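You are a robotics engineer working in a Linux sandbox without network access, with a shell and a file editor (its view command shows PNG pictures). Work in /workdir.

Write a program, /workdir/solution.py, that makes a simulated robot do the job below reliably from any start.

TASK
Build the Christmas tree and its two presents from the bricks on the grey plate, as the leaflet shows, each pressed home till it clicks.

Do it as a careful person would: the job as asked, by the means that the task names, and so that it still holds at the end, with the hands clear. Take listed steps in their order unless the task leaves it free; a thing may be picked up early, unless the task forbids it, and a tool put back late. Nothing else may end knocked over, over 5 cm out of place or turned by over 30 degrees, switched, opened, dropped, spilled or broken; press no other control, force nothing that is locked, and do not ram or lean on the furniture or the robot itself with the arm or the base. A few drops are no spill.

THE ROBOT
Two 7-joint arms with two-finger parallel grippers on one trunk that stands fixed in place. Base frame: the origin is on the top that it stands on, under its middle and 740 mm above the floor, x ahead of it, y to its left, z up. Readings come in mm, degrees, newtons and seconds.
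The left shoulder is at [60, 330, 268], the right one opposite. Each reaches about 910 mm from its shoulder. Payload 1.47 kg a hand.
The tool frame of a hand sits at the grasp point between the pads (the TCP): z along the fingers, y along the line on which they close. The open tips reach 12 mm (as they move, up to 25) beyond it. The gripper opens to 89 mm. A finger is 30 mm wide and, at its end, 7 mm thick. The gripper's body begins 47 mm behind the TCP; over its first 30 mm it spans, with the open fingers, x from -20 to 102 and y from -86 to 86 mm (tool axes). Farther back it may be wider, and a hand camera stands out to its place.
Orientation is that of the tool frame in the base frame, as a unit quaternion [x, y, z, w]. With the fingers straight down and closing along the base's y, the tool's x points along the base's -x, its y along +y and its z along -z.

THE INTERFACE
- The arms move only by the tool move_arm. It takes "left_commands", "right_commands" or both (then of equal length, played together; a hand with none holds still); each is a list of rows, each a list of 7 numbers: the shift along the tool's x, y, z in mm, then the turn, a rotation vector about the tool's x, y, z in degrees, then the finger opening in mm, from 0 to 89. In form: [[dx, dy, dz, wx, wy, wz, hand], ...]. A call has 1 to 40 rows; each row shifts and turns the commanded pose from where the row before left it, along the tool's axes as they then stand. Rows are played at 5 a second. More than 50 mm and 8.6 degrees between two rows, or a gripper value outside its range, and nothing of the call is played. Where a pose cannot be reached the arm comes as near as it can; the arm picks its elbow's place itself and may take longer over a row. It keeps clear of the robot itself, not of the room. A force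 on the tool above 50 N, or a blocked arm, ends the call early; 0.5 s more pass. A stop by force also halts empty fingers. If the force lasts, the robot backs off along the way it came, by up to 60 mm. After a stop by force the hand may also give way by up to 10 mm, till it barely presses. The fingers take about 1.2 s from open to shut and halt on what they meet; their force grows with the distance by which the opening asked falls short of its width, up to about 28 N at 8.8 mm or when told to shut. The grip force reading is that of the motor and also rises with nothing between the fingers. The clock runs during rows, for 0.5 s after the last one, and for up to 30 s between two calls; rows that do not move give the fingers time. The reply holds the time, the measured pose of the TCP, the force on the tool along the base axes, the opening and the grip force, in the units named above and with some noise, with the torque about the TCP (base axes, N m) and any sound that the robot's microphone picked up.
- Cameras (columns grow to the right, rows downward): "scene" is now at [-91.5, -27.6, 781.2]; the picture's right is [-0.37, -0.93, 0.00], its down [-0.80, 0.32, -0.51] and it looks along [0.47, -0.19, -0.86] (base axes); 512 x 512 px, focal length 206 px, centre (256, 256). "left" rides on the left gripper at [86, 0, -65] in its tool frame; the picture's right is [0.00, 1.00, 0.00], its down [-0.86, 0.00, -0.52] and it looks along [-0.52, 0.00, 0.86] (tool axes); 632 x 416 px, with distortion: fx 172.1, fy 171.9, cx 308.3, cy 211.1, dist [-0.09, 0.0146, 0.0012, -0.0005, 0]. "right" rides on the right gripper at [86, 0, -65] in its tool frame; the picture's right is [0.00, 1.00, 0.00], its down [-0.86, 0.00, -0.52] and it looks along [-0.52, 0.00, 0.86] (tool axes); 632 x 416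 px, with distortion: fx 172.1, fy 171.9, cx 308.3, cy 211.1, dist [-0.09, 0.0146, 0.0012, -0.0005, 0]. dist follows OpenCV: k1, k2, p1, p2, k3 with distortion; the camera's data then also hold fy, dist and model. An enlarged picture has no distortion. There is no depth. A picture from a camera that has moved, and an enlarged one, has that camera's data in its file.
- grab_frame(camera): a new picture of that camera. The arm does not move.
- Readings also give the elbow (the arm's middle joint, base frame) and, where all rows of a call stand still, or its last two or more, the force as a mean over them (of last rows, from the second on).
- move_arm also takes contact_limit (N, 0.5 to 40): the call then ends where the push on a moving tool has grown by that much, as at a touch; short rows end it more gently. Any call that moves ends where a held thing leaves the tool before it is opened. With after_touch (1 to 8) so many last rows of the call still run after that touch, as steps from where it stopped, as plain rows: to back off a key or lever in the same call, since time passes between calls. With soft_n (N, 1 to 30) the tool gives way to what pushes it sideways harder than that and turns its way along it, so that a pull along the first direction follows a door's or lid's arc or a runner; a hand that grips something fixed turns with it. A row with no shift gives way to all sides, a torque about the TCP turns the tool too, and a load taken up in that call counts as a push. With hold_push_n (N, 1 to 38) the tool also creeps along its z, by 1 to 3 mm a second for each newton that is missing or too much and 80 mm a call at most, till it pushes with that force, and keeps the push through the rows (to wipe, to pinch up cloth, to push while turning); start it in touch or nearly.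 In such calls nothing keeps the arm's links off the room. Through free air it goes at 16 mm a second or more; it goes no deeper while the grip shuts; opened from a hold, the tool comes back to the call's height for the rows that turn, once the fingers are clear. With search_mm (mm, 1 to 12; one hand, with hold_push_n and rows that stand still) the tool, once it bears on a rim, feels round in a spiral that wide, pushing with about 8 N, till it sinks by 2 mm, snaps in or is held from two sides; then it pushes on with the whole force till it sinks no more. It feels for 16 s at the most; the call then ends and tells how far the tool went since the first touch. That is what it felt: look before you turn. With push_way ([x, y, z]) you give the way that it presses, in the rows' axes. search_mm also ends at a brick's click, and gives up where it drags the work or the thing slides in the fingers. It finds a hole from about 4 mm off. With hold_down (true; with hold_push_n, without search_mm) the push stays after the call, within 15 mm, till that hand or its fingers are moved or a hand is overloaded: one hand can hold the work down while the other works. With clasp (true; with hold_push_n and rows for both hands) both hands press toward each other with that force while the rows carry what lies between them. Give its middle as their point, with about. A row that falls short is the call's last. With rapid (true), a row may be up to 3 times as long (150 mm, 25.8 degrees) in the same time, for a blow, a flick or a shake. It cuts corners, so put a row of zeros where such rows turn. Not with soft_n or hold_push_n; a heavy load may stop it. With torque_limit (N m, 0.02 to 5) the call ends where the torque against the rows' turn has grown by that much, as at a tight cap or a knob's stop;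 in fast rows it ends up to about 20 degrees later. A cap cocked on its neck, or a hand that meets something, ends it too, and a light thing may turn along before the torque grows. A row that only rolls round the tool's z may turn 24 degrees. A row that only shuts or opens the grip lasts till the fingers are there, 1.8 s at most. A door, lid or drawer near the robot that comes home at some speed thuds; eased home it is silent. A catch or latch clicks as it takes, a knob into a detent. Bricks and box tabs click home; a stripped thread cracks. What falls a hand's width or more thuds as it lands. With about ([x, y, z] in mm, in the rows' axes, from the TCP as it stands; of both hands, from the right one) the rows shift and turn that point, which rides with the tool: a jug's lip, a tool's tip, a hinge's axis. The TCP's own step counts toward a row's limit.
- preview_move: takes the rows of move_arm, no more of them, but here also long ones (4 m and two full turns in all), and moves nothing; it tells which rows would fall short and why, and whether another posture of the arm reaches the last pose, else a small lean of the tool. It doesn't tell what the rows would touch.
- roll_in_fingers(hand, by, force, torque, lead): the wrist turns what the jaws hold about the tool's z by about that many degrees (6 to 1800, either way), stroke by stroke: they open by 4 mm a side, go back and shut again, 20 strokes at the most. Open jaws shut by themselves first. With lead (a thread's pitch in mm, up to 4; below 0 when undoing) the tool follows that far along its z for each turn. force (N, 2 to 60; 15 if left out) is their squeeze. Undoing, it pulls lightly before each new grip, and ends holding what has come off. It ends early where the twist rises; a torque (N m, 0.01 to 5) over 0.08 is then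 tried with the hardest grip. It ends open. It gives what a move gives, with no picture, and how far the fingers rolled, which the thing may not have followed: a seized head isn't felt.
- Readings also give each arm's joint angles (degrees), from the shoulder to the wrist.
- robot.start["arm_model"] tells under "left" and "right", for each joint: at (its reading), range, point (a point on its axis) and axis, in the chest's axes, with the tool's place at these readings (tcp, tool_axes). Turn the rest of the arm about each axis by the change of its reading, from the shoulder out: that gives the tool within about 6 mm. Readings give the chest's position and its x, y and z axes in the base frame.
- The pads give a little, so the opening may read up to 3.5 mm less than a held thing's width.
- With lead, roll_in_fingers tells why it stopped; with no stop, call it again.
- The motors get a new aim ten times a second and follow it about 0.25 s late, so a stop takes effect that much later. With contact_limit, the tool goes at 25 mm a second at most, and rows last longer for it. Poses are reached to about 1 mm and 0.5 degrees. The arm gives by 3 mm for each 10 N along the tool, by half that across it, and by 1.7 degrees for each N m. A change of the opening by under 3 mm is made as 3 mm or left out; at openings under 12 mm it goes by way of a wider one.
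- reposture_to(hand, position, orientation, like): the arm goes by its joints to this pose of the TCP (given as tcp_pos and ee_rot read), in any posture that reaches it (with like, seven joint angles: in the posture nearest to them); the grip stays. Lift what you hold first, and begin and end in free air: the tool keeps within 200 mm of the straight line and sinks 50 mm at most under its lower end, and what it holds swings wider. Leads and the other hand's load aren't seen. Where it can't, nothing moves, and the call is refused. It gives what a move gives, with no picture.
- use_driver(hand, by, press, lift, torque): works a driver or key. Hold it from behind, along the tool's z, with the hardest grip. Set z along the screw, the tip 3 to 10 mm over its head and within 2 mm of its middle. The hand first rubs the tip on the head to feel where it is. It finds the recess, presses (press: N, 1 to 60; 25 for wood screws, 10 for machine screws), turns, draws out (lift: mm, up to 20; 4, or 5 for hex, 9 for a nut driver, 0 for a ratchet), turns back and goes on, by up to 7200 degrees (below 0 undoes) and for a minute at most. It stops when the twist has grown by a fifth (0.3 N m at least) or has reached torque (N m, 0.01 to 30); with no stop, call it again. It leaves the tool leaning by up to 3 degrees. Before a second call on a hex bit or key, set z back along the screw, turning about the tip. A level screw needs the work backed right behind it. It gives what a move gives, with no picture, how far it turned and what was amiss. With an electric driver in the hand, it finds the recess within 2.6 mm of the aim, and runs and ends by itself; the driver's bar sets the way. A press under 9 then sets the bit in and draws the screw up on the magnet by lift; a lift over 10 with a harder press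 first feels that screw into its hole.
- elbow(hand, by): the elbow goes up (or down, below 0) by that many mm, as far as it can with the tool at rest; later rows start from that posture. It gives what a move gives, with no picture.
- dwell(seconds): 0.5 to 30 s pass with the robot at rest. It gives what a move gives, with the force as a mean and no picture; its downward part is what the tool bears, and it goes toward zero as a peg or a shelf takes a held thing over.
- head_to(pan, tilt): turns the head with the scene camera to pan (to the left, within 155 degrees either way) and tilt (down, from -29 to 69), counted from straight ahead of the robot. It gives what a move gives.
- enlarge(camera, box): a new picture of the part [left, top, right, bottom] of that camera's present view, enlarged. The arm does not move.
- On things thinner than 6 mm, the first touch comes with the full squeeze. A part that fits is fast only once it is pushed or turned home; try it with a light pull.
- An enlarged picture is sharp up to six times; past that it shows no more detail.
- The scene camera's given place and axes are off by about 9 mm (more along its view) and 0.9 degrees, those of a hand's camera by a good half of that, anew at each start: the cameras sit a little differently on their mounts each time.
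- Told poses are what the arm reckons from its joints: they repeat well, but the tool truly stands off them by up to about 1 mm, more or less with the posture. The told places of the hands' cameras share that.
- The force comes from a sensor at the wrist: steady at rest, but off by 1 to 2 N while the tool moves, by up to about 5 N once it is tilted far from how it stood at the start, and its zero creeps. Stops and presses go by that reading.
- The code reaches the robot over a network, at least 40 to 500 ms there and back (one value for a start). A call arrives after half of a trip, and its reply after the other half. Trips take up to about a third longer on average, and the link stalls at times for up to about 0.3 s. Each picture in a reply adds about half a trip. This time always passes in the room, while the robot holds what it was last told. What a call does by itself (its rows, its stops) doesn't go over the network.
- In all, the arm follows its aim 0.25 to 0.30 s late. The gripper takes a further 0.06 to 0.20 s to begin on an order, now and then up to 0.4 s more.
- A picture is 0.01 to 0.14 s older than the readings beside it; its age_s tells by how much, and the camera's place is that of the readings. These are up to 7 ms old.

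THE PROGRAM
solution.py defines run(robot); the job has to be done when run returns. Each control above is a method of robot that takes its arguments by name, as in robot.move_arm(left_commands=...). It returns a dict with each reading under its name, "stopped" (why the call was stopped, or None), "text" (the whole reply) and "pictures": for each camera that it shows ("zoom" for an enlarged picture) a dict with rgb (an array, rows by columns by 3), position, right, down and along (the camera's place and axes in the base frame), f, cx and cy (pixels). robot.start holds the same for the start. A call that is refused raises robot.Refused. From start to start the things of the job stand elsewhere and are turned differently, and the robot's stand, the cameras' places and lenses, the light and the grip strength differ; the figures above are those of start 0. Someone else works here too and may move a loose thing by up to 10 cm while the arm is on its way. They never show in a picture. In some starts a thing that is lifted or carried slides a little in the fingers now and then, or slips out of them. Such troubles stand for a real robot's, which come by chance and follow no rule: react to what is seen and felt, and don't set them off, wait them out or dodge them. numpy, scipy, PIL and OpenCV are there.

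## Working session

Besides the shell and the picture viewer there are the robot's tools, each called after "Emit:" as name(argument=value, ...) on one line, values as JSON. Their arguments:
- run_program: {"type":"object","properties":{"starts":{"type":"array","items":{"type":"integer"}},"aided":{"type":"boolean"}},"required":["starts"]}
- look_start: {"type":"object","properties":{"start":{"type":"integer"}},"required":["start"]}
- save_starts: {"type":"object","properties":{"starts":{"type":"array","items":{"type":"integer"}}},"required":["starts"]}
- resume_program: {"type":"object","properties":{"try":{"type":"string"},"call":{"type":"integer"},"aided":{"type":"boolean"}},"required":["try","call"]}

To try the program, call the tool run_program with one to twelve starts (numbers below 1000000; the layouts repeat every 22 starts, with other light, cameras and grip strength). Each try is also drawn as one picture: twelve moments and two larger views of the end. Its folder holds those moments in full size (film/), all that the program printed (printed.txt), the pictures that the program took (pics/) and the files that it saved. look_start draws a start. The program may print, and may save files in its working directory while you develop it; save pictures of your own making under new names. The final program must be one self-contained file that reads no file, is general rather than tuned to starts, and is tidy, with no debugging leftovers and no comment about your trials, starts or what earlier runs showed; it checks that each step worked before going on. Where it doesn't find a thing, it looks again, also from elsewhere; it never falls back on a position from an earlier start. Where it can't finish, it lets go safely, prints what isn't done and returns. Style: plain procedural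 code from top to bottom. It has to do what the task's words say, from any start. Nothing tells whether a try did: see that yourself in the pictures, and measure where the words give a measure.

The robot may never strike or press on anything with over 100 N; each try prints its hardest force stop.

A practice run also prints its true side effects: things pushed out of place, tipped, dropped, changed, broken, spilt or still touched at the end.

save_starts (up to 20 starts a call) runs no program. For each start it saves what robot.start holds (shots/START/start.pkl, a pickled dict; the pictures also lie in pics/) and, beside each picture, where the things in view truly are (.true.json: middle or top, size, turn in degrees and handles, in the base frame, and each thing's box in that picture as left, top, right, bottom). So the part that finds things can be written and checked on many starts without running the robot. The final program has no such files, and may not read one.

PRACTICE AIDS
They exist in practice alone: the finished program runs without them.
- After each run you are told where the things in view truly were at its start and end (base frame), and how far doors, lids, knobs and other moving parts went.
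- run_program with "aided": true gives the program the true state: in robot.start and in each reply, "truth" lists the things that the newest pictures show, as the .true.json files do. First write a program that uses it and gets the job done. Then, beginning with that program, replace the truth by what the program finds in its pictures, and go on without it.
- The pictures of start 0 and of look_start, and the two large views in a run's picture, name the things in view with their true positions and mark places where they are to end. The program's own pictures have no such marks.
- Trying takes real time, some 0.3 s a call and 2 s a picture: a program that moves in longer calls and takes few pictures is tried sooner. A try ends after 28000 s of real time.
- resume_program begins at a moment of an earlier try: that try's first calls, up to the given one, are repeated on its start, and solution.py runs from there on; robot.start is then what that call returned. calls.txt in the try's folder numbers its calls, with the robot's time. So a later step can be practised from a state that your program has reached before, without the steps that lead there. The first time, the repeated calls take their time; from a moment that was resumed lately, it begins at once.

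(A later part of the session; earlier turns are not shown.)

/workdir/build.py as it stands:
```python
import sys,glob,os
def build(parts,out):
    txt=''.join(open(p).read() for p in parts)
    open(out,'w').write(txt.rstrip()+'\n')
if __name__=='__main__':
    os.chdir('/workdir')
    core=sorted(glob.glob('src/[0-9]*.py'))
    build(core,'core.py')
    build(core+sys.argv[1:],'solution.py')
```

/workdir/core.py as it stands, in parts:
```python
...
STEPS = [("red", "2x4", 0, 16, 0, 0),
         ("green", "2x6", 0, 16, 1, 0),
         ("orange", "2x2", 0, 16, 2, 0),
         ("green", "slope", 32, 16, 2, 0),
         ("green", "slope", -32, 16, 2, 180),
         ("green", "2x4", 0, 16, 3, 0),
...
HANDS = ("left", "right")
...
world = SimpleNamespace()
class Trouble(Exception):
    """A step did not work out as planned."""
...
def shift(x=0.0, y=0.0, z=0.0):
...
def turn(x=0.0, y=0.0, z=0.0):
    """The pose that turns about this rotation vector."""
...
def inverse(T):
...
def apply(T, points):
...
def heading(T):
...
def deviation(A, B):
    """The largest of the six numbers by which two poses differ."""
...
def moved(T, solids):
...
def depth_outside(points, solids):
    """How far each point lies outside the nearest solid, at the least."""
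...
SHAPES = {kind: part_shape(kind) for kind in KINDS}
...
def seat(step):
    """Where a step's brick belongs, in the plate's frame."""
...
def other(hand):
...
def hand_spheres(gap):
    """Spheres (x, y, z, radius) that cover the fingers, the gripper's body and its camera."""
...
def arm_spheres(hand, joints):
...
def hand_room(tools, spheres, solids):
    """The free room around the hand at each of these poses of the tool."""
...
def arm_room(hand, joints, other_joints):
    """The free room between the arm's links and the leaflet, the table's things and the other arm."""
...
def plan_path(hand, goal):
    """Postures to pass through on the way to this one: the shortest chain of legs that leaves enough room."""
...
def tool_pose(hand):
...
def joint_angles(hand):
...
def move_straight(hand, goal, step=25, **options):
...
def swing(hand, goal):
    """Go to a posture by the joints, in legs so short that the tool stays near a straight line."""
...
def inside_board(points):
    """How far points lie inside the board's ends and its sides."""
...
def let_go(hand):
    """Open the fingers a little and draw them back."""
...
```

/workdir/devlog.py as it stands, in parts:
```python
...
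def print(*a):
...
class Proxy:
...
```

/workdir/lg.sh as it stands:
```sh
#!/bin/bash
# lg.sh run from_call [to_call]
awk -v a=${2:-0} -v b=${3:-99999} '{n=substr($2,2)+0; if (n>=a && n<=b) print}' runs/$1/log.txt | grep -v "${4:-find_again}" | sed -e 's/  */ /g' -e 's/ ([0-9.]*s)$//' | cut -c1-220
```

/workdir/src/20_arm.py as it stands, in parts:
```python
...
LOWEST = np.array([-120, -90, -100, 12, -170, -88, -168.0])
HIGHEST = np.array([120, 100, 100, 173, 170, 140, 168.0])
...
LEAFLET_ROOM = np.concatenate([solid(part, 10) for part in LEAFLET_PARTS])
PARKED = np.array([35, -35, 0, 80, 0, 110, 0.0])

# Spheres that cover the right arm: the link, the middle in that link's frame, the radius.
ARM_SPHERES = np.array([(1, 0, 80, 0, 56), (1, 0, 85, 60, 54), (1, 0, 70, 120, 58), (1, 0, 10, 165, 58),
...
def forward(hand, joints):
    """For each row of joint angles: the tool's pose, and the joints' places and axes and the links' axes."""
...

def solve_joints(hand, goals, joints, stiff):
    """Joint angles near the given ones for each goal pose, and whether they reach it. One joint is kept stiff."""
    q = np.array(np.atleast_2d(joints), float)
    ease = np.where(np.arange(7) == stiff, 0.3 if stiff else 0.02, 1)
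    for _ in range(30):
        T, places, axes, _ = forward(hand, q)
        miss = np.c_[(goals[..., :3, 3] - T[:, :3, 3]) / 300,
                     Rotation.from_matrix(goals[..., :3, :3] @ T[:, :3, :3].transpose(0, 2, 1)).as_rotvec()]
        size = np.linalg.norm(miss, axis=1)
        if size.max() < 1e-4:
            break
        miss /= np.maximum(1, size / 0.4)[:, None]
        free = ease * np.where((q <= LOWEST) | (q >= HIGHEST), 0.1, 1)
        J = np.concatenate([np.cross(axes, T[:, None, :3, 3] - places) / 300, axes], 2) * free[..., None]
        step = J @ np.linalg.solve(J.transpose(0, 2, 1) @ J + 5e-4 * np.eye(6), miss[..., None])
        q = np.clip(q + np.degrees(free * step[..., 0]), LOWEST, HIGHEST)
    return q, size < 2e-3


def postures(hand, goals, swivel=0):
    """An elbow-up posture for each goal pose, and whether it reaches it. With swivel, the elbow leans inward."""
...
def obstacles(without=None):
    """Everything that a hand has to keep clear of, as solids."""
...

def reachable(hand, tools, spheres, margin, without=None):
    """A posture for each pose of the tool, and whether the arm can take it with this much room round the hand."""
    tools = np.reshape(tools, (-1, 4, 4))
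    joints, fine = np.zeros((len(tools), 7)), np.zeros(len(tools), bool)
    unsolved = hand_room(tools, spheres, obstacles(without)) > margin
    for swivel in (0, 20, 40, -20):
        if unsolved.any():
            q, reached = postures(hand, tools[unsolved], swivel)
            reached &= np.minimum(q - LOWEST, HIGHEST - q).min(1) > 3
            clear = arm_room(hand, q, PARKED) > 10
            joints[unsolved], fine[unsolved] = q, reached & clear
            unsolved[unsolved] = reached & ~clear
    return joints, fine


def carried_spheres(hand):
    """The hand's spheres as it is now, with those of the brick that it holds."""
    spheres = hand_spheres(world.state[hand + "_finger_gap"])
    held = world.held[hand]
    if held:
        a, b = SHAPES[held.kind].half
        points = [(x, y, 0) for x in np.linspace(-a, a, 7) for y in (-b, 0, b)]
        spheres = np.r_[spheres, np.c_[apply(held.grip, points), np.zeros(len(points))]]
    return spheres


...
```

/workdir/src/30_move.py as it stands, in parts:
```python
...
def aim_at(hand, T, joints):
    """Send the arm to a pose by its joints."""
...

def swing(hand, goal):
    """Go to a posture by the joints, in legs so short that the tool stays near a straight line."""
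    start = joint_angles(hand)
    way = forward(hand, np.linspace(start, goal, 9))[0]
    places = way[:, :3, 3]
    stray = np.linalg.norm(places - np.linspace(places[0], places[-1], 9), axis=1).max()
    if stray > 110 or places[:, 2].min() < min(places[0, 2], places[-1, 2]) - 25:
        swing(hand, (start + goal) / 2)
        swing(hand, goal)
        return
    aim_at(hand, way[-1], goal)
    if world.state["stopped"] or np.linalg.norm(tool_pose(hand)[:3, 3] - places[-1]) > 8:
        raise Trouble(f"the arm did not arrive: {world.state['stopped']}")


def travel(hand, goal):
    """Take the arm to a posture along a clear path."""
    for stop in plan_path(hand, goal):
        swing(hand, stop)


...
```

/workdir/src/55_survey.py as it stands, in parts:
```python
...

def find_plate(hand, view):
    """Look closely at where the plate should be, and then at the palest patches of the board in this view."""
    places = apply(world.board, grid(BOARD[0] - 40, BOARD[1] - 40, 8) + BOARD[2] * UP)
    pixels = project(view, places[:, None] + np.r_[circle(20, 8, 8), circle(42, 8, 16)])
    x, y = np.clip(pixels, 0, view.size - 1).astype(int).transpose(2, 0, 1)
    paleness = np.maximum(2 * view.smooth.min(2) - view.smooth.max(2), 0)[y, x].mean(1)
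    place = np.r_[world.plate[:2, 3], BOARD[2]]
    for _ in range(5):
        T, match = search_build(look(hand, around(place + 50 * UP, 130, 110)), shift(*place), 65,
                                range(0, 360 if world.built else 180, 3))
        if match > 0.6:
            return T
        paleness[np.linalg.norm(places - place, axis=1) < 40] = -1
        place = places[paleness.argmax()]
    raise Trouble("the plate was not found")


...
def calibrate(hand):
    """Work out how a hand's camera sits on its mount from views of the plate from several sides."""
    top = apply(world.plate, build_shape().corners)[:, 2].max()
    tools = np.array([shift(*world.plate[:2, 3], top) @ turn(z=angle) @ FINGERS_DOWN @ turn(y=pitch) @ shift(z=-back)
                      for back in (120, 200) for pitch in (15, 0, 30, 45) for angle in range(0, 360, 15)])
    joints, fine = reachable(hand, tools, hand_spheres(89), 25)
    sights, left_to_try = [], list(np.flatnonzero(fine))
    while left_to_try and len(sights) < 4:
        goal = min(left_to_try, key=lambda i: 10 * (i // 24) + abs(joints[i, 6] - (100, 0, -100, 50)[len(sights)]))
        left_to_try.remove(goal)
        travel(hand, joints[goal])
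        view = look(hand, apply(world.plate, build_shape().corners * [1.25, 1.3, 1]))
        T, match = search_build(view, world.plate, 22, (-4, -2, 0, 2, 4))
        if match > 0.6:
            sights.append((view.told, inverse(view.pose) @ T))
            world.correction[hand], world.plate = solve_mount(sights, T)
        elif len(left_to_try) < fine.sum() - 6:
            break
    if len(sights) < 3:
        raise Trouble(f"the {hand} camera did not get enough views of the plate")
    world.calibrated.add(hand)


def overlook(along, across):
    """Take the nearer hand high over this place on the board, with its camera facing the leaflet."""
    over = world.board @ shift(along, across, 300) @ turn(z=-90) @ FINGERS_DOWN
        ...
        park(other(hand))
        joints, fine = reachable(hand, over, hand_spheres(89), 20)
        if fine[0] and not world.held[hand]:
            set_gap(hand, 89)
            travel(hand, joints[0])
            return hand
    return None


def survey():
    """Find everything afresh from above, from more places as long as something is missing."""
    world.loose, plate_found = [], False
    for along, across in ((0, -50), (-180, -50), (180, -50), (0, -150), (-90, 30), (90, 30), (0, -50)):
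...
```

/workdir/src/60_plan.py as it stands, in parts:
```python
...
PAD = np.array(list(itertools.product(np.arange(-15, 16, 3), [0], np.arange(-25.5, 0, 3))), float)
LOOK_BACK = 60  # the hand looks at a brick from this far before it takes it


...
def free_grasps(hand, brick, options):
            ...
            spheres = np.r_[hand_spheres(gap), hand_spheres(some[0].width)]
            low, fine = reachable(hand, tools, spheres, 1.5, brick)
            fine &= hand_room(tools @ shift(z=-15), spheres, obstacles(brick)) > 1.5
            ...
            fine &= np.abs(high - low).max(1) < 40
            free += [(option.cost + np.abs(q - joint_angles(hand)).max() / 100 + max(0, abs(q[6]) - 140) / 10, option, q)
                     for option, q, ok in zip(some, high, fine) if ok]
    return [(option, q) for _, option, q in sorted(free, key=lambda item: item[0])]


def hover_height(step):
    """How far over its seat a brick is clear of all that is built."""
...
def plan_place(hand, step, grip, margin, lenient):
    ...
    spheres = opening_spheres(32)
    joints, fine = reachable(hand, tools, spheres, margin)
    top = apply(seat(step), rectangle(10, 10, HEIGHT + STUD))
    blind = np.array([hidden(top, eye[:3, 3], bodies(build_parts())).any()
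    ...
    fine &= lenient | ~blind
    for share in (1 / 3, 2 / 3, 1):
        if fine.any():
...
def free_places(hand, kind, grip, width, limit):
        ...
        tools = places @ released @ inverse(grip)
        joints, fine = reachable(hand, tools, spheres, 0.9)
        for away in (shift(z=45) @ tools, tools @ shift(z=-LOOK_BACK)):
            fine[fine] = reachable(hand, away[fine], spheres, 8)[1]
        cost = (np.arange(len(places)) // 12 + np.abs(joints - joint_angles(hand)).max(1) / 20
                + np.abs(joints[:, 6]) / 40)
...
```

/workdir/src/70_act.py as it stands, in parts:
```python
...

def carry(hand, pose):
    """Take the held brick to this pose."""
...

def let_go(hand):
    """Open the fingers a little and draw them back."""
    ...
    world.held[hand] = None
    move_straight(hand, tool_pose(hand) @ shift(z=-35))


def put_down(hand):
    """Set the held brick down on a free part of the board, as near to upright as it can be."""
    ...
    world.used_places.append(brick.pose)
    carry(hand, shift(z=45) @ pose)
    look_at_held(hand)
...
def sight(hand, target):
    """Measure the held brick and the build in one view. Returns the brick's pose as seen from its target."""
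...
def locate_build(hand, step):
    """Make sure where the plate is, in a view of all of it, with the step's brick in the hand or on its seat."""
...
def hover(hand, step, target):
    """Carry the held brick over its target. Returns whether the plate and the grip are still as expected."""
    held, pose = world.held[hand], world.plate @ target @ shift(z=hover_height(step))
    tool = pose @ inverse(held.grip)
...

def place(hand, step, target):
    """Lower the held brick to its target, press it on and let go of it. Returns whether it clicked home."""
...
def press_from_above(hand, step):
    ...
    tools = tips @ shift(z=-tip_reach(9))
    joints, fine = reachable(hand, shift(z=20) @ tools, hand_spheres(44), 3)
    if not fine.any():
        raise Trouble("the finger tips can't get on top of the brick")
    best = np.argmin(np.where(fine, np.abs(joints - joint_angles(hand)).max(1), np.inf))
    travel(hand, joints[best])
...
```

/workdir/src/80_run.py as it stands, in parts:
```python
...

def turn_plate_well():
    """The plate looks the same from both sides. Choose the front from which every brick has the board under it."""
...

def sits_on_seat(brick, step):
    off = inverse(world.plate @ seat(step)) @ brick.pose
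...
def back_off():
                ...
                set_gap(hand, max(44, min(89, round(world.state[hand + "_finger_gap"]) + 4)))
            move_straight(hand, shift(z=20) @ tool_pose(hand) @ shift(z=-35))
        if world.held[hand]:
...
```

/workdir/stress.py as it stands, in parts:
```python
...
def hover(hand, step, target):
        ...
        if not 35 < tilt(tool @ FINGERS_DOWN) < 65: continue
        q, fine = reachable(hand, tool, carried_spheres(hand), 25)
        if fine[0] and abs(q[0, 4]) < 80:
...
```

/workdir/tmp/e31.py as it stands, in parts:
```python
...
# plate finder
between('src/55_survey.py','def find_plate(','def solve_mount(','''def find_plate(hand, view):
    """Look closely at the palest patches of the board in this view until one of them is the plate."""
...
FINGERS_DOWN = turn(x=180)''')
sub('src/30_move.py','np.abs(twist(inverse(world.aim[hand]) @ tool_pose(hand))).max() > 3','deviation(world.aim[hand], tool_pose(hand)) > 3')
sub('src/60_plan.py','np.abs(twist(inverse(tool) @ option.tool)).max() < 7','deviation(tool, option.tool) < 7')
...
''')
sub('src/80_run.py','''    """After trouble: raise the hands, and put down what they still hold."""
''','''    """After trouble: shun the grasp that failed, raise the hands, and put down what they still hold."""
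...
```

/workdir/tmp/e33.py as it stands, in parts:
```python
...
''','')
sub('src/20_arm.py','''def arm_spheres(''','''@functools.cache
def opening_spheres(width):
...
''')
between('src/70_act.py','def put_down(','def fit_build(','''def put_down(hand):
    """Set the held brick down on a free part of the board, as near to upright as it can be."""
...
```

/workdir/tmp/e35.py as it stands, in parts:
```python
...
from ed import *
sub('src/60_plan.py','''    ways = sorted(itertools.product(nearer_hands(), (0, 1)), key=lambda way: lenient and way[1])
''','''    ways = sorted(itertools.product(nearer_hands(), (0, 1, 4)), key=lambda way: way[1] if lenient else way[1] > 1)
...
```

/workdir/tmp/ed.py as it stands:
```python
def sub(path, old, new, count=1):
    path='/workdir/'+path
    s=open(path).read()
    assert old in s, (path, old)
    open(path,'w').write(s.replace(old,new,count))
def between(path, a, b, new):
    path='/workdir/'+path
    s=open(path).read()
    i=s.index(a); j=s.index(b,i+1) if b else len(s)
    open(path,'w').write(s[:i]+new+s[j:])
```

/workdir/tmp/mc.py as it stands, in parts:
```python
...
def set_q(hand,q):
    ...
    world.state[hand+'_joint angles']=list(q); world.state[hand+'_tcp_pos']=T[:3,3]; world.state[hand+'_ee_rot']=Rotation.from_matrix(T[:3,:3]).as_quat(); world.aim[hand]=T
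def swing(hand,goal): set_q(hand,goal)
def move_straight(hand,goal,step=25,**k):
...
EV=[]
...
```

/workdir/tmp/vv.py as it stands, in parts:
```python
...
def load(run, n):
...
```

```bash
cd /workdir; cat > tmp/e7.py <<'E'
import sys,glob; sys.path.insert(0,'/workdir/tmp')
from vv import *
np.set_printoptions(precision=0, suppress=True, linewidth=220)
run=sys.argv[1]
for f in sorted(glob.glob(f'runs/{run}/v*.pkl')):
    n=int(f[-8:-4])
    if int(sys.argv[2])<=n<=int(sys.argv[3]):
        d,view=load(run,n); world.state=d['world']['state']
        t=[t['centre'] for t in d['truth'] if 'leaflet' in t['name']]
        print(n,t,'L',joint_angles('left'),'R',joint_angles('right'),tool_pose(d['hand'])[:3,3],[round(float(arm_room(h,joint_angles(h),joint_angles(other(h)))[0])) for h in HANDS], world.leaflet[:2,3],heading(world.leaflet).round())
E
python3 tmp/e7.py 031_start3 20 150;  ./lg.sh 031_start3 100 150 'identify\|search_build\|look_at\|sight' | cut -c1-180
```

```text
20 [[199.0, -5.0, 133.0]] L [25. 16.  1. 85. -0. 79. 28.] R [ 34. -35.   0.  80.   0. 110.  -0.] [564.  86. 299.] [61, 31] [203.  -4.] 79.0
21 [[199.0, -5.0, 133.0]] L [25. 16.  1. 85. -0. 79. 28.] R [ 34. -35.   0.  80.   0. 110.  -0.] [564.  86. 299.] [67, 32] [197.  -2.] 79.0
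22 [[199.0, -5.0, 133.0]] L [25. 16.  1. 85. -0. 79. 28.] R [ 34. -35.   0.  80.   0. 110.  -0.] [564.  86. 299.] [67, 32] [197.  -2.] 79.0
23 [[199.0, -5.0, 133.0]] L [25. 16.  1. 85. -0. 79. 28.] R [ 34. -35.   0.  80.   0. 110.  -0.] [564.  86. 299.] [67, 32] [197.  -2.] 79.0
24 [[199.0, -5.0, 133.0]] L [25. 16.  1. 85. -0. 79. 28.] R [ 34. -35.   0.  80.   0. 110.  -0.] [564.  86. 299.] [67, 32] [197.  -2.] 79.0
25 [[199.0, -5.0, 133.0]] L [25. 16.  1. 85. -0. 79. 28.] R [ 34. -35.   0.  80.   0. 110.  -0.] [564.  86. 299.] [67, 32] [197.  -2.] 79.0
26 [[199.0, -5.0, 133.0]] L [25. 16.  1. 85. -0. 79. 28.] R [ 34. -35.   0.  80.   0. 110.  -0.] [564.  86. 299.] [67, 32] [197.  -2.] 79.0
27 [[199.0, -5.0, 133.0]] L [25. 16.  1. 85. -0. 79. 28.] R [ 34. -35.   0.  80.   0. 110.  -0.] [564.  86. 299.] [67, 32] [197.  -2.] 79.0
28 [[199.0, -5.0, 133.0]] L [25. 16.  1. 85. -0. 79. 28.] R [ 34. -35.   0.  80.   0. 110.  -0.] [564.  86. 299.] [67, 32] [197.  -2.] 79.0
29 [[199.0, -5.0, 133.0]] L [25. 16.  1. 85. -0. 79. 28.] R [ 34. -35.   0.  80.   0. 110.  -0.] [564.  86. 299.] [67, 32] [197.  -2.] 79.0
30 [[199.0, -5.0, 133.0]] L [25. 16.  1. 85. -0. 79. 28.] R [ 34. -35.   0.  80.   0. 110.  -0.] [564.  86. 299.] [67, 32] [197.  -2.] 79.0
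31 [[199.0, -5.0, 133.0]] L [25. 16.  1. 85. -0. 79. 28.] R [ 34. -35.   0.  80.   0. 110.  -0.] [564.  86. 299.] [67, 32] [197.  -2.] 79.0
34 [[199.0, -5.0, 133.0]] L [ 55.  48.   1.  74.   5.  44. -17.] R [ 34. -35.   0.  80.   0. 110.  -0.] [ 454. -272.   89.] [12, 32] [197.  -2.] 79.0
39 [[199.0, -5.0, 133.0]] L [ 55.  53.   1.  66.   3.  47. -16.] R [ 34. -35.   0.  80.   0. 110.  -0.] [ 461. -284.   77.] [11, 32] [197.  -2.] 79.0
42 [[199.0, -5.0, 133.0]] L [ 44.  14.   1. 129.   8.  23. -22.] R [ 34. -35.   0.  80.   0. 110.  -0.] [422. -45.  87.] [46, 32] [197.  -2.] 79.0
49 [[199.0, -5.0, 133.0]] L [  48.   20.   -2.  113.    1.   47. -104.] R [ 34. -35.   0.  80.   0. 110.  -0.] [427. -52. 103.] [53, 32] [197.  -2.] 79.0
54 [[199.0, -5.0, 133.0]] L [  47.   21.   -1.  114.   -0.   45. -104.] R [ 34. -35.   0.  80.   0. 110.  -0.] [426. -52.  88.] [48, 32] [197.  -2.] 79.0
56 [[199.0, -5.0, 133.0]] L [ 30.  19.  -0. 121.   0.  40. -59.] R [ 34. -35.   0.  80.   0. 110.  -0.] [496.  84.  70.] [63, 32] [197.  -2.] 79.0
57 [[199.0, -5.0, 133.0]] L [ 30.  19.  -0. 121.   0.  40. -59.] R [ 34. -35.   0.  80.   0. 110.  -0.] [496.  84.  70.] [63, 32] [197.  -2.] 79.0
59 [[199.0, -5.0, 133.0]] L [ 30.  20.  -0. 121.   0.  38. -59.] R [ 34. -35.   0.  80.   0. 110.  -0.] [495.  85.  56.] [60, 32] [197.  -2.] 79.0
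66 [[199.0, -5.0, 133.0]] L [ 30.  21.   0. 121.  -0.  38. -58.] R [ 34. -35.   0.  80.   0. 110.  -0.] [495.  84.  50.] [60, 32] [197.  -2.] 79.0
69 [[199.0, -5.0, 133.0]] L [ 29.  17.   0. 120.  -0.  43. -58.] R [ 34. -35.   0.  80.   0. 110.  -0.] [495.  84.  84.] [65, 32] [197.  -2.] 79.0
72 [[199.0, -5.0, 133.0]] L [  8.  18.   0. 116.   0.  46. -79.] R [ 34. -35.   0.  80.   0. 110.  -0.] [571. 254. 104.] [58, 32] [197.  -2.] 79.0
77 [[199.0, -5.0, 133.0]] L [  8.  19.   1. 117.  -0.  44. -79.] R [ 34. -35.   0.  80.   0. 110.  -0.] [570. 255.  87.] [57, 32] [197.  -2.] 79.0
79 [[199.0, -5.0, 133.0]] L [ 29.  17.   0. 120.   0.  43. -59.] R [ 34. -35.   0.  80.   0. 110.  -0.] [495.  84.  89.] [66, 32] [197.  -2.] 79.0
80 [[199.0, -5.0, 133.0]] L [ 29.  17.   0. 120.   0.  43. -59.] R [ 34. -35.   0.  80.   0. 110.  -0.] [495.  84.  89.] [66, 32] [197.  -2.] 79.0
82 [[199.0, -5.0, 133.0]] L [ 29.  18.   0. 121.   0.  41. -59.] R [ 34. -35.   0.  80.   0. 110.  -0.] [495.  84.  75.] [64, 32] [197.  -2.] 79.0
84 [[199.0, -5.0, 133.0]] L [ 29.  18.   0. 121.   0.  41. -59.] R [ 34. -35.   0.  80.   0. 110.  -0.] [496.  84.  76.] [64, 32] [197.  -2.] 79.0
91 [[199.0, -5.0, 133.0]] L [ 29.  19.   1. 121.  -0.  40. -58.] R [ 34. -35.   0.  80.   0. 110.  -0.] [496.  84.  68.] [64, 32] [197.  -2.] 79.0
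94 [[199.0, -5.0, 133.0]] L [ 29.  15.   1. 120.  -0.  45. -58.] R [ 34. -35.   0.  80.   0. 110.  -0.] [495.  84. 104.] [61, 32] [197.  -2.] 79.0
97 [[199.0, -5.0, 133.0]] L [ 46.  46.   2.  70.  -2.  64. -17.] R [ 34. -35.   0.  80.   0. 110.  -0.] [ 507. -160.  104.] [21, 32] [197.  -2.] 79.0
102 [[199.0, -5.0, 133.0]] L [ 46.  48.   2.  70.  -2.  63. -16.] R [ 34. -35.   0.  80.   0. 110.  -0.] [ 508. -160.   88.] [18, 32] [197.  -2.] 79.0
110 [[199.0, -5.0, 133.0]] L [26. 16.  0. 85. -0. 79. 28.] R [ 34. -35.   0.  80.   0. 110.  -0.] [560.  85. 300.] [65, 32] [197.  -2.] 79.0
111 [[199.0, -5.0, 133.0]] L [26. 16.  0. 85. -0. 79. 28.] R [ 34. -35.   0.  80.   0. 110.  -0.] [560.  85. 300.] [65, 32] [197.  -2.] 79.0
112 [[199.0, -5.0, 133.0]] L [26. 16.  0. 85. -0. 79. 28.] R [ 34. -35.   0.  80.   0. 110.  -0.] [560.  85. 300.] [65, 33] [196.  -2.] 79.0
113 [[199.0, -5.0, 133.0]] L [26. 16.  0. 85. -0. 79. 28.] R [ 34. -35.   0.  80.   0. 110.  -0.] [560.  85. 300.] [65, 33] [196.  -2.] 79.0
114 [[199.0, -5.0, 133.0]] L [26. 16.  0. 85. -0. 79. 28.] R [ 34. -35.   0.  80.   0. 110.  -0.] [560.  85. 300.] [65, 33] [196.  -2.] 79.0
115 [[199.0, -5.0, 133.0]] L [26. 16.  0. 85. -0. 79. 28.] R [ 34. -35.   0.  80.   0. 110.  -0.] [560.  85. 300.] [65, 33] [196.  -2.] 79.0
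116 [[199.0, -5.0, 133.0]] L [26. 16.  0. 85. -0. 79. 28.] R [ 34. -35.   0.  80.   0. 110.  -0.] [560.  85. 300.] [65, 33] [196.  -2.] 79.0
117 [[199.0, -5.0, 133.0]] L [26. 16.  0. 85. -0. 79. 28.] R [ 34. -35.   0.  80.   0. 110.  -0.] [560.  85. 300.] [65, 33] [196.  -2.] 79.0
118 [[199.0, -5.0, 133.0]] L [26. 16.  0. 85. -0. 79. 28.] R [ 34. -35.   0.  80.   0. 110.  -0.] [560.  85. 300.] [65, 33] [196.  -2.] 79.0
119 [[199.0, -5.0, 133.0]] L [26. 16.  0. 85. -0. 79. 28.] R [ 34. -35.   0.  80.   0. 110.  -0.] [560.  85. 300.] [65, 33] [196.  -2.] 79.0
120 [[199.0, -5.0, 133.0]] L [26. 16.  0. 85. -0. 79. 28.] R [ 34. -35.   0.  80.   0. 110.  -0.] [560.  85. 300.] [65, 33] [196.  -2.] 79.0
121 [[199.0, -5.0, 133.0]] L [26. 16.  0. 85. -0. 79. 28.] R [ 34. -35.   0.  80.   0. 110.  -0.] [560.  85. 300.] [65, 33] [196.  -2.] 79.0
124 [[199.0, -5.0, 133.0]] L [43. 35.  1. 89. -1. 56. -3.] R [ 34. -35.   0.  80.   0. 110.  -0.] [502. -98. 104.] [24, 33] [196.  -2.] 79.0
129 [[199.0, -5.0, 133.0]] L [43. 37.  2. 89. -1. 55. -3.] R [ 34. -35.   0.  80.   0. 110.  -0.] [503. -99.  88.] [27, 33] [196.  -2.] 79.0
133 [[199.0, -5.0, 133.0]] L [ 56.  30. -28. 146. -38. -56.  18.] R [ 34. -35.   0.  80.   0. 110.  -0.] [424. -27.  86.] [25, 33] [196.  -2.] 79.0
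141 [[193.0, -8.0, 133.0]] L [ 45.  17.  -0. 117.   0.  46.  75.] R [ 34. -35.   0.  80.   0. 110.  -0.] [425. -30. 103.] [53, 33] [196.  -2.] 79.0
146 [[193.0, -8.0, 133.0]] L [ 44.  19.   0. 117.   0.  44.  74.] R [ 34. -35.   0.  80.   0. 110.  -0.] [427. -29.  89.] [53, 33] [196.  -2.] 79.0
149 [[193.0, -8.0, 133.0]] L [ 30.  14.  -1. 120.   1.  46.  30.] R [ 34. -35.   0.  80.   0. 110.  -0.] [496.  85. 109.] [59, 33] [196.  -2.] 79.0
150 [[193.0, -8.0, 133.0]] L [ 30.  14.  -1. 120.   1.  46.  30.] R [ 34. -35.   0.  80.   0. 110.  -0.] [496.  85. 109.] [59, 33] [196.  -2.] 79.0
 166.2 #106 TOSSED orange 2x2 [ 560.7 -142.5 129.9]
 166.2 #106 build_step TROUBLE tossed
 166.2 #106 PRINT Trouble with the orange 2x2 brick: tossed.
 171.8 #110 find_again board [510. 83. 0. 91.8 0. ] 0.93
 171.8 #111 find_again leaflet [195.9 -1.6 0. 79.3 0. ] 1.0
 171.8 #121 survey 10 missing {}
 171.8 #121 plan_pick lim 1 left orange 2x2 [492.9 -89.3 27.2 42.5 90.3] grip [-12.6 -0. 16.83 69.5 -69.5 -69.14] gap 47 cost 1.0 q [44. 35. 0. 89. 0. 56. -3.]
 194.2 #124 plan_pick lim 1 left orange 2x2 [494.4 -90.1 26.3 42.7 90.3] grip [-12.6 0. 16.82 69.52 -69.52 -69.13] gap 47 cost 1.0 q [44. 36. 0. 88. 0. 56. -3.]
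 202.6 #129 plan_put_down [427. -32.3 19.2 30. 36. ] [425.5 -29.7 10. 30. 0. ]
 216.8 #137 put_down [425.5 -29.7 10. 30. 0. ]
 216.8 #137 plan_pick lim 1 left orange 2x2 [425.5 -29.7 10. 30. 0. ] grip [ 0. 0. 32.65 0. 0. -0. ] gap 47 cost 0.0 q [ 45. 17. 0. 117. 0. 46. 75.]
 222.1 #141 plan_pick lim 1 left orange 2x2 [426. -29.9 10.7 30. 0.3] grip [-0. 0. 32.65 0. 0. -0. ] gap 47 cost 0.0 q [ 44. 17. 0. 116. 0. 46. 74.]
 231.8 #149 locate_build [511.4 84.8 9.9 91.6 0.2] 0.94
```

```bash
cd /workdir; sed -n 129,142p runs/031_start3/calls.txt; python3 - <<'E'
import pickle,numpy as np
d=pickle.load(open('runs/031_start3/v0133.pkl','rb'))
w=d['world']; w.pop('state')
s=repr(pickle.dumps(w))
open('exp_leaf.py','w').write('''
WORLD = %s
def note(what):
    r = world.robot.grab_frame(camera='scene')
    t = [(x['centre'], x['yaw']) for x in r['truth'] if 'leaflet' in x['name']]
    q = joint_angles('left')
    mid, rad = arm_spheres('left', q)
    room = depth_outside(mid, moved(world.leaflet, SHAPES['leaflet'].solids))[0] - rad
    print(what, t, q, tool_pose('left')[:3, 3], room.round(), hand_room(tool_pose('left'), hand_spheres(40), moved(world.leaflet, SHAPES['leaflet'].solids)))
def run(robot):
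    robot = Proxy(robot)
    for k, v in pickle.loads(WORLD).items(): setattr(world, k, v)
    world.robot, world.state = robot, robot.start
    hand = 'left'; held = world.held[hand]
    pose = shift(427, -32.3, 19.2) @ turn(z=30)
    pose = shift(z=-45) @ world.aim[hand] @ held.grip
    note('start')
    move_straight(hand, shift(z=8) @ pose @ inverse(held.grip), contact_limit=8); note('down')
    move_straight(hand, shift(z=-3) @ pose @ inverse(held.grip), step=1.5, contact_limit=3); note('touch')
    let_go(hand); note('back')
    goal = np.array([45., 17, 0, 117, 0, 46, 75])
    path = plan_path(hand, goal); print(path)
    for stop in path:
        swing(hand, stop); note('swing')
''' % s)
E
python3 build.py devlog.py exp_leaf.py
```

```text
129 202.8 s enlarge
130 204.7 s reposture_to
131 208.3 s reposture_to
132 209.4 s reposture_to
133 209.6 s enlarge
134 212.0 s move_arm
135 214.4 s move_arm
136 215.6 s move_arm
137 216.8 s move_arm
138 218.0 s move_arm
139 219.3 s reposture_to
140 222.1 s reposture_to
141 222.3 s enlarge
142 223.7 s move_arm
```

Emit:
resume_program(try="031_start3", call=133, aided=true)

```text
start 3: the program ran to its end; ended at 223 s after 12 calls; force stops 0; side effects: none; picture: runs/032_start3/film.png
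truly, at the start (base frame, mm): grey base plate middle [511.0, 85.0, 15.0], turned 92.0 degrees; red two-by-four brick middle [463.0, -293.0, 12.0], turned -160.0 degrees; green two-by-six brick middle [570.0, 255.0, 22.0], turned 93.0 degrees; orange two-by-two brick middle [508.0, -160.0, 22.0], turned 25.0 degrees; green two-by-two sloped brick middle [522.0, -34.0, 22.0], turned 70.0 degrees; green two-by-two sloped brick middle [447.0, -135.0, 22.0], turned -85.0 degrees; green two-by-four brick middle [664.0, 236.0, 19.0], turned -163.0 degrees; green two-by-two sloped brick middle [498.0, 218.0, 22.0], turned 90.0 degrees; green two-by-two sloped brick middle [432.0, 213.0, 22.0], turned -86.0 degrees; green two-by-two brick middle [457.0, -227.0, 22.0], turned -163.0 degrees; yellow round brick middle [533.0, -296.0, 12.0], turned -55.0 degrees; blue two-by-two brick middle [523.0, 385.0, 22.0], turned 52.0 degrees; red two-by-two brick middle [594.0, -103.0, 22.0], turned 42.0 degrees; brick board middle [511.0, 83.0, 5.0], turned 92.0 degrees; brick tree leaflet middle [199.0, -5.0, 133.0], turned 80.0 degrees
truly, at the end (base frame, mm): grey base plate middle [512.0, 84.0, 15.0], turned 92.0 degrees; red two-by-four brick middle [496.0, 84.0, 28.0], turned -88.0 degrees; green two-by-six brick middle [496.0, 84.0, 47.0], turned 92.0 degrees; orange two-by-two brick middle [426.0, -30.0, 22.0], turned 120.0 degrees; green two-by-two sloped brick middle [522.0, -34.0, 22.0], turned 70.0 degrees; green two-by-two sloped brick middle [447.0, -135.0, 22.0], turned -85.0 degrees; green two-by-four brick middle [664.0, 236.0, 19.0], turned -163.0 degrees; green two-by-two sloped brick middle [498.0, 218.0, 22.0], turned 90.0 degrees; green two-by-two sloped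 brick middle [432.0, 213.0, 22.0], turned -86.0 degrees; green two-by-two brick middle [457.0, -227.0, 22.0], turned -163.0 degrees; yellow round brick middle [533.0, -296.0, 12.0], turned -55.0 degrees; blue two-by-two brick middle [523.0, 385.0, 22.0], turned 52.0 degrees; red two-by-two brick middle [594.0, -103.0, 22.0], turned 42.0 degrees; brick board middle [511.0, 83.0, 5.0], turned 92.0 degrees; brick tree leaflet middle [193.0, -8.0, 133.0], turned 81.0 degrees
start [([199.0, -5.0, 133.0], 80.0)] [ 55.9  30.4 -27.5 146.3 -37.9 -55.8  17.8] [424.  -27.4  85.6] [106.  72. 100.  64.  28.  67.  99. 116. 113.  89.  76.  89.  97.  76.  25.  57.  83.] [82.16]
down [([197.0, -6.0, 133.0], 80.0)] [ 54.8  38.7 -25.  144.  -33.7 -61.2  15.6] [424.3 -26.9  49.3] [105.  65.  86.  47.  14.  73. 107. 120. 109.  79.  63.  72.  77.  53.   3.  37.  64.] [48.29]
touch [([193.0, -8.0, 133.0], 81.0)] [ 54.3  40.6 -24.3 143.3 -32.9 -62.2  15.2] [424.5 -26.7  40.5] [104.  63.  82.  42.  16.  74. 109. 120. 108.  77.  60.  68.  73.  48.  -1.  33.  60.] [52.98]
back [([193.0, -8.0, 133.0], 81.0)] [ 54.   35.  -26.5 149.8 -35.5 -63.   13.5] [409.6  -2.1  60.4] [104.  68.  92.  53.  13.  74. 106. 115. 104.  74.  55.  62.  65.  39.  -4.  26.  54.] [53.07]
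[[ 54.    26.88 -27.7  142.23 -43.63 -50.03  22.57]
 [ 45.    17.     0.   117.     0.    46.    75.  ]]
swing [([193.0, -8.0, 133.0], 81.0)] [ 52.3  26.3 -25.9 142.4 -43.4 -49.5  21.7] [445.9 -35.9 111.5] [103.  73. 104.  69.  35.  68.  96. 120. 125. 109. 101. 120. 132. 114.  61.  90. 116.] [109.49]
swing [([193.0, -8.0, 133.0], 81.0)] [ 45.2  16.9  -0.3 117.    0.4  46.   74.6] [422.3 -32.4 104.7] [ 96.  75. 112.  85.  61.  52.  88. 134. 156. 155. 168. 192. 211. 211. 182. 218. 212.] [102.43]
```

```bash
cd /workdir; cp -r src src_before_stages; cat > tmp/p.py <<'E'
import sys; sys.path.insert(0,'/workdir/tmp')
from ed import *
between('src/20_arm.py','def reachable(','def carried_spheres(','''def reachable(hand, stages, spheres, margin, without=None):
    """Postures for the first stage's poses of the tool, and whether the arm can go on straight from each of them
    through the later stages, with this much room round the hand.
    """
    stages, solids = np.reshape(stages, (len(stages), -1, 4, 4)), obstacles(without)
    joints, fine = np.zeros((stages.shape[1], 7)), np.zeros(stages.shape[1], bool)
    unsolved = ~fine
    for tools in stages[::-1]:
        unsolved[unsolved] = hand_room(tools[unsolved], spheres, solids) > margin
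    for swivel in (0, 20, 40, -20):
        if unsolved.any():
            way = [postures(hand, stages[0, unsolved], swivel)]
            for tools in stages[1:]:
                way.append(solve_joints(hand, tools[unsolved], way[-1][0]))
            reached = np.all([there & (np.minimum(q - LOWEST, HIGHEST - q).min(1) > 3) for q, there in way], axis=0)
            clear = np.all([arm_room(hand, q, PARKED) > 10 for q, _ in way], axis=0)
            joints[unsolved], fine[unsolved] = way[0][0], reached & clear
            unsolved[unsolved] = reached & ~clear
    return joints, fine


def descent(tools, height):
    """The stages in which the tool comes down from this height to these poses, and then draws back."""
    return [shift(z=share * height) @ tools for share in (1, 2 / 3, 1 / 3, 0)] + [tools @ shift(z=-DRAW_BACK)]


''')
sub('src/20_arm.py','def solve_joints(hand, goals, joints, stiff):\n    """Joint angles near the given ones for each goal pose, and whether they reach it. One joint is kept stiff."""',
 'def solve_joints(hand, goals, joints, stiff=None):\n    """Joint angles near the given ones for each goal pose, and whether they reach it. One joint may be kept stiff."""')
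sub('src/20_arm.py','''PARKED = np.array([35, -35, 0, 80, 0, 110, 0.0])
''','''PARKED = np.array([35, -35, 0, 80, 0, 110, 0.0])
LOOK_BACK, DRAW_BACK = 60, 35  # how far from a brick the hand looks before it takes it, and after it lets go
''')
sub('src/60_plan.py','''LOOK_BACK = 60  # the hand looks at a brick from this far before it takes it
''','')
sub('src/55_survey.py','reachable(hand, tools, hand_spheres(89), 25)','reachable(hand, [tools], hand_spheres(89), 25)')
sub('src/55_survey.py','reachable(hand, over, hand_spheres(89), 20)','reachable(hand, [over], hand_spheres(89), 20)')
between('src/60_plan.py','            low, fine = reachable(','            free += [','''            stages = [tools @ shift(z=-back) for back in (LOOK_BACK, 15, 0)]
            joints, fine = reachable(hand, stages, spheres, 1.5, brick)
            fine &= hand_room(stages[0], spheres, obstacles()) > 8
''')
sub('src/60_plan.py','in zip(some, high, fine)','in zip(some, joints, fine)')
sub('src/60_plan.py','''    joints, fine = reachable(hand, tools, spheres, margin)
    top =''','''    joints, fine = reachable(hand, descent(tools, hover_height(step)), spheres, margin)
    top =''')
between('src/60_plan.py','    for share in (1 / 3, 2 / 3, 1):','    if not fine.any():\n        return None\n    room','')
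between('src/60_plan.py','        joints, fine = reachable(hand, tools, spheres, 0.9)','        cost = (np.arange','''        joints, fine = reachable(hand, descent(tools, 45), spheres, 0.9)
''')
between('src/70_act.py','def carry(','def let_go(','''def carry(hand, pose, height):
    """Take the held brick to this height over a pose, in a posture from which it can go straight down."""
    held = world.held[hand]
    joints, fine = reachable(hand, descent(pose @ inverse(held.grip), height), hand_spheres(held.width), -2)
    if not fine[0]:
        raise Trouble("the arm can't carry the brick there")
    travel(hand, joints[0])


''')
sub('src/70_act.py','tool_pose(hand) @ shift(z=-35))\n\n\ndef put_down','tool_pose(hand) @ shift(z=-DRAW_BACK))\n\n\ndef put_down')
sub('src/70_act.py','carry(hand, shift(z=45) @ pose)','carry(hand, pose, 45)')
between('src/70_act.py','    held, pose = world.held[hand], world.plate @ target @ shift(z=hover','def place(','''    held = world.held[hand]
    expected = world.plate @ target @ inverse(held.grip)
    carry(hand, world.plate @ target, hover_height(step))
    locate_build(hand, step)
    sight(hand, target)
    return deviation(expected, world.plate @ target @ inverse(held.grip)) < 4


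''')
sub('src/70_act.py','reachable(hand, shift(z=20) @ tools, hand_spheres(44), 3)','reachable(hand, [shift(z=20) @ tools, tools], hand_spheres(44), 3)')
sub('src/80_run.py','shift(z=20) @ tool_pose(hand) @ shift(z=-35))','shift(z=20) @ tool_pose(hand) @ shift(z=-DRAW_BACK))')
# plate front, every time it is found while still bare
between('src/80_run.py','def turn_plate_well(','def sits_on_seat(','')
sub('src/80_run.py','''    survey()
    turn_plate_well()
''','''    survey()
''')
sub('src/55_survey.py','def find_plate(','''def front_first(plate):
    """The bare plate looks the same from both sides. Choose the front from which every brick has the board under it."""
    def support(T):
        return min(30, inside_board(np.array([apply(T, seat(step)[:3, 3]) for step in STEPS])).min())

    return max((plate, plate @ turn(z=180)), key=lambda T: support(T) + 0.01 * T[:3, 1] @ world.board[:3, 1])


def find_plate(''')
sub('src/55_survey.py','''        if match > 0.6:
            return T
''','''        if match > 0.6:
            return T if world.built else front_first(T)
''')
between('src/30_move.py','def swing(','def travel(','''def swing(hand, goal):
    """Go to a posture by the joints, in legs so short that the tool stays near a straight line."""
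    start = joint_angles(hand)
    way = forward(hand, np.linspace(start, goal, 9))[0]
    places = way[:, :3, 3]
    stray = np.linalg.norm(places - np.linspace(places[0], places[-1], 9), axis=1).max()
    sag = min(places[0, 2], places[-1, 2]) - places[:, 2].min()
    if stray > 110 or sag > 25 or np.abs(goal - start)[4:].sum() > 190:
        swing(hand, (start + goal) / 2)
        swing(hand, goal)
        return
    aim_at(hand, way[-1], goal)
    if world.state["stopped"] or np.linalg.norm(tool_pose(hand)[:3, 3] - places[-1]) > 8:
        raise Trouble(f"the arm did not arrive: {world.state['stopped']}")


''')
sub('stress.py','reachable(hand, tool,','reachable(hand, [tool],')
E
python3 tmp/p.py; python3 build.py devlog.py; grep -n "reachable(" src/*.py; cat tmp/mc.py; cat tmp/mcs.sh
```

```text
src/20_arm.py:135:def reachable(hand, stages, spheres, margin, without=None):
src/55_survey.py:92:    joints, fine = reachable(hand, [tools], hand_spheres(89), 25)
src/55_survey.py:115:        joints, fine = reachable(hand, [over], hand_spheres(89), 20)
src/60_plan.py:61:            joints, fine = reachable(hand, stages, spheres, 1.5, brick)
src/60_plan.py:82:    joints, fine = reachable(hand, descent(tools, hover_height(step)), spheres, margin)
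src/60_plan.py:149:        joints, fine = reachable(hand, descent(tools, 45), spheres, 0.9)
src/70_act.py:79:    joints, fine = reachable(hand, descent(pose @ inverse(held.grip), height), hand_spheres(held.width), -2)
src/70_act.py:239:    joints, fine = reachable(hand, [shift(z=20) @ tools, tools], hand_spheres(44), 3)
# planning-only Monte Carlo with a kinematic stand-in for the robot
import sys,time; sys.path.insert(0,'/workdir/tmp')
from dl import *
import core
MOUNT=shift(86,0,-65); MOUNT[:3,:3]=np.c_[[0,1,0],[-0.857,0,-0.515],[-0.515,0,0.857]]
def set_q(hand,q):
    T=forward(hand,q)[0][0]
    world.state[hand+'_joint angles']=list(q); world.state[hand+'_tcp_pos']=T[:3,3]; world.state[hand+'_ee_rot']=Rotation.from_matrix(T[:3,:3]).as_quat(); world.aim[hand]=T
def swing(hand,goal): set_q(hand,goal)
def move_straight(hand,goal,step=25,**k):
    q,ok=solve_joints(hand,goal[None],joint_angles(hand),2)
    set_q(hand,q[0])
    if not ok[0] and deviation(goal,tool_pose(hand))>3: EV.append('short')
def set_gap(hand,gap):
    world.gap[hand]=gap; world.state[hand+'_finger_gap']=gap if gap else world.width
_pick=core.pick
def pick(plan):
    world.width=plan.grasp.width; EV.append(f'{plan.hand[0]}{disorder(plan.brick.kind,plan.brick.pose)}>{plan.limit}'+('' if belongs(plan.brick,STEPS[len(world.built)]) else 'n')); _pick(plan)
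def hover(hand,step,target):
    carry(hand,world.plate@target@shift(z=hover_height(step))); return True
def place(hand,step,target):
    move_straight(hand,world.plate@target@inverse(world.held[hand].grip)); let_go(hand); return True
def finish(hand,step,c): world.built.append(step)
def survey(): overlook(0,-50)
EV=[]
for k,v in dict(swing=swing,move_straight=move_straight,set_gap=set_gap,pick=pick,hover=hover,place=place,finish=finish,survey=survey,look=lambda *a:None,look_at_held=lambda *a:None,update_bricks=lambda v:None,calibrate=lambda h:world.calibrated.add(h)).items(): setattr(core,k,v)
def init(s):
    w=truth_of(D(s)['truth']); vars(world).update(vars(w))
    if (inverse(world.board)@world.leaflet)[1,3]<0: world.board=world.board@turn(z=180)
    for b in world.loose: b.pose[2,3]=max(b.pose[2,3],0)
    world.state={}; world.aim={}; world.mount={h:MOUNT for h in HANDS}; world.robot=SimpleNamespace(Refused=KeyError)
    for h in HANDS: set_q(h,PARKED); world.state[h+'_finger_gap']=89
    world.gap, world.held = {hand: 89 for hand in HANDS}, {hand: None for hand in HANDS}
    world.built,world.shunned,world.used_places,world.last_grasp,world.calibrated=[],[],[],None,set()
    turn_plate_well(); survey()
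def do_step(step):
    for _ in range(5):
        try: core.build_step(step); return True
        except Trouble as e:
            EV.append(str(e)[:22])
            try: core.back_off(); survey()
            except Trouble as e: EV.append('B:'+str(e)[:22])
    return False
def scatter(brick,rng):
    rest=[b for b in world.loose if b is not brick]
    blocks=np.concatenate([moved(T,SHAPES[k].block) for k,T in [(k,world.plate@T) for k,T in build_parts()]+[(b.kind,b.pose) for b in rest]]+[ARM_BASES,HEAD_POLE,moved(world.leaflet,SHAPES['leaflet'].solids)])
    while True:
        u=rng.random(); p=(1-u)*brick.pose[:3,3]+u*world.plate[:3,3]+rng.normal(0,45,3)
        lies=LIES[brick.kind]; lie=lies[rng.integers(len(lies))][0]
        ins=inside_board(p).min()
        if -20<ins<0: continue
        T=set_down(brick.kind,shift(*p)@turn(z=rng.uniform(0,360))@lie@shift(z=-HEIGHT/2),10*(ins>0))
        c=apply(T,SHAPES[brick.kind].corners); c=((c[:,None]+c)/2).reshape(-1,3)
        if depth_outside(c,blocks).min()>0.5: brick.pose=T; return
if __name__=='__main__':
    mode=sys.argv[1]
    if mode=='plain':
        for s in map(int,sys.argv[2:]):
            init(s); t=time.time(); out=[]
            for step in STEPS:
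                EV.clear(); ok=do_step(step); out.append(','.join(EV))
                if not ok: out.append('FAILED'); break
            print(s,f'{time.time()-t:.0f}s',' | '.join(out).replace('0>1',''),flush=True)
    else:
        for seed in range(int(sys.argv[2]),int(sys.argv[3])):
            rng=np.random.default_rng(seed); s=rng.integers(22); k=rng.integers(12); init(s)
            for step in STEPS[:k]:
                world.loose.remove(next(b for b in world.loose if belongs(b,step))) if 0 else None
                b=next(b for b in world.loose if belongs(b,step)); world.loose=[o for o in world.loose if o is not b]; world.built.append(step)
            step=STEPS[k]; b=[b for b in world.loose if belongs(b,step)]
            world.loose=[o for o in world.loose if not any(o is x for x in b[1:])]; b=b[0]
            core.missing_bricks=lambda: []
            scatter(b,rng); rel=(inverse(world.plate)@b.pose); p0=middle(b.pose); EV.clear(); t=time.time(); LIE=b.pose[2,:3].round(1); ok=(sys.argv[-1]=="dry") or do_step(step)
            print(seed,'L',s,'step',k,step[1],p0.round(),LIE,middle(rel)[:2].round(),f'{time.time()-t:.0f}s','ok' if ok else 'FAILED',','.join(EV)[:150],flush=True)
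cat tmp/p1.txt tmp/p2.txt | wc -l; cat tmp/p1.txt tmp/p2.txt | awk '/FAILED|short|there|no hand|Trace|Error|could/ || length($NF)>28' | sed 's/  */ /g' | cut -c1-190; cat tmp/p1.txt tmp/p2.txt | grep -o ' [0-9]*s ' | tr -d 's ' | sort -n | awk '{a[NR]=$1} END{print a[int(NR/2)], a[int(NR*0.9)], a[NR]}'
```

```bash
cd /workdir; cat > tmp/p.py <<'E'
import sys; sys.path.insert(0,'/workdir/tmp')
from ed import *
sub('src/30_move.py',' or np.abs(goal - start)[4:].sum() > 190:',':')
sub('tmp/mc.py','carry(hand,world.plate@target@shift(z=hover_height(step)))','carry(hand,world.plate@target,hover_height(step))')
sub('tmp/mc.py','turn_plate_well(); survey()','world.plate=front_first(world.plate); survey()')
sub('tmp/mc.py','''    q,ok=solve_joints(hand,goal[None],joint_angles(hand),2)
    set_q(hand,q[0])
''','''    q,ok=solve_joints(hand,goal[None],joint_angles(hand))
    set_q(hand,q[0])
    if arm_room(hand,q,PARKED)[0]<5: EV.append('TOUCH%d'%arm_room(hand,q,PARKED)[0])
''')
E
python3 tmp/p.py; python3 build.py devlog.py; export OMP_NUM_THREADS=1; (python3 tmp/mc.py plain 0 1 2 3 4 5 6 7 8 9 10 > tmp/p1.txt 2>&1 & python3 tmp/mc.py plain 11 12 13 14 15 16 17 18 19 20 21 > tmp/p2.txt 2>&1; wait); cat tmp/p1.txt tmp/p2.txt | cut -c1-200
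```

```text
0 14s r | r | r | r | r | r | r | r | r | r,r | r | r
1 30s r,r | r | r | r | r | r | r | r | r,r | r,r | r | r
2 31s l | l | l | l | l | l | l | l | l,l | l,l | l | l,l
3 27s l,l | l | l | l | l | l | l | l | l | l,l | l | l
4 30s r,r | r | r | r | r | r | r | r,r | r,r | r,r | r | r
5 22s r,r | r | r | r | r | r | r | r | r | r,r | r | r
6 26s l,l | l | l | l | l | l | l | l | l | l | l | l,l
7 30s r,r | r | r | r | r | r | r | r | r,r | r,r | r | r
8 32s l,l | l | l | l | l | l,l | l | l | l | l | l | l,l
9 28s r | r | r | r | r | r | r | r | r,r | r,r | r | r
10 20s r,r | r | r | r | r | r | r | r | r | r,r | r | r
11 21s r | r | r | r | r | r | r | r | r,r | r,r | r | r
12 5s r | r | r | r | r | r | r | r | r | r | r | r
13 35s l | l | l | l | l | l | l | l | l,l | l,l | l | l,l
14 27s l,l | l | l | l | l | l | l | l | l | l,l | l | l
15 24s l,l | l | l | l | l | l | l | l | l,l | l | l | l
16 23s l | l | l | l | l | l | l | l,l | l,l | l | l | l
17 29s r,r | r | r | r | r | r | r | r | r,r | r | r | r
18 21s r | r | r | r | r | r | r | r | r,r | r,r | r | r
19 25s l | l | l | l | l | l,l | l | l | l,l | l | l | l
20 42s l,l | l | l | l | l | l,l | l | l | l,l | l | l | l
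21 25s r,r | r | r | r | r | r | r | r,r | r,r | r | r | r
```

```bash
cd /workdir; export OMP_NUM_THREADS=1; (python3 tmp/mc.py drop 0 80 > tmp/p1.txt 2>&1 & python3 tmp/mc.py drop 80 160 > tmp/p2.txt 2>&1; wait); bash tmp/mcs.sh; grep -c TOUCH tmp/p1.txt tmp/p2.txt
```

```text
160
6 12 30
tmp/p1.txt:0
tmp/p2.txt:0
```

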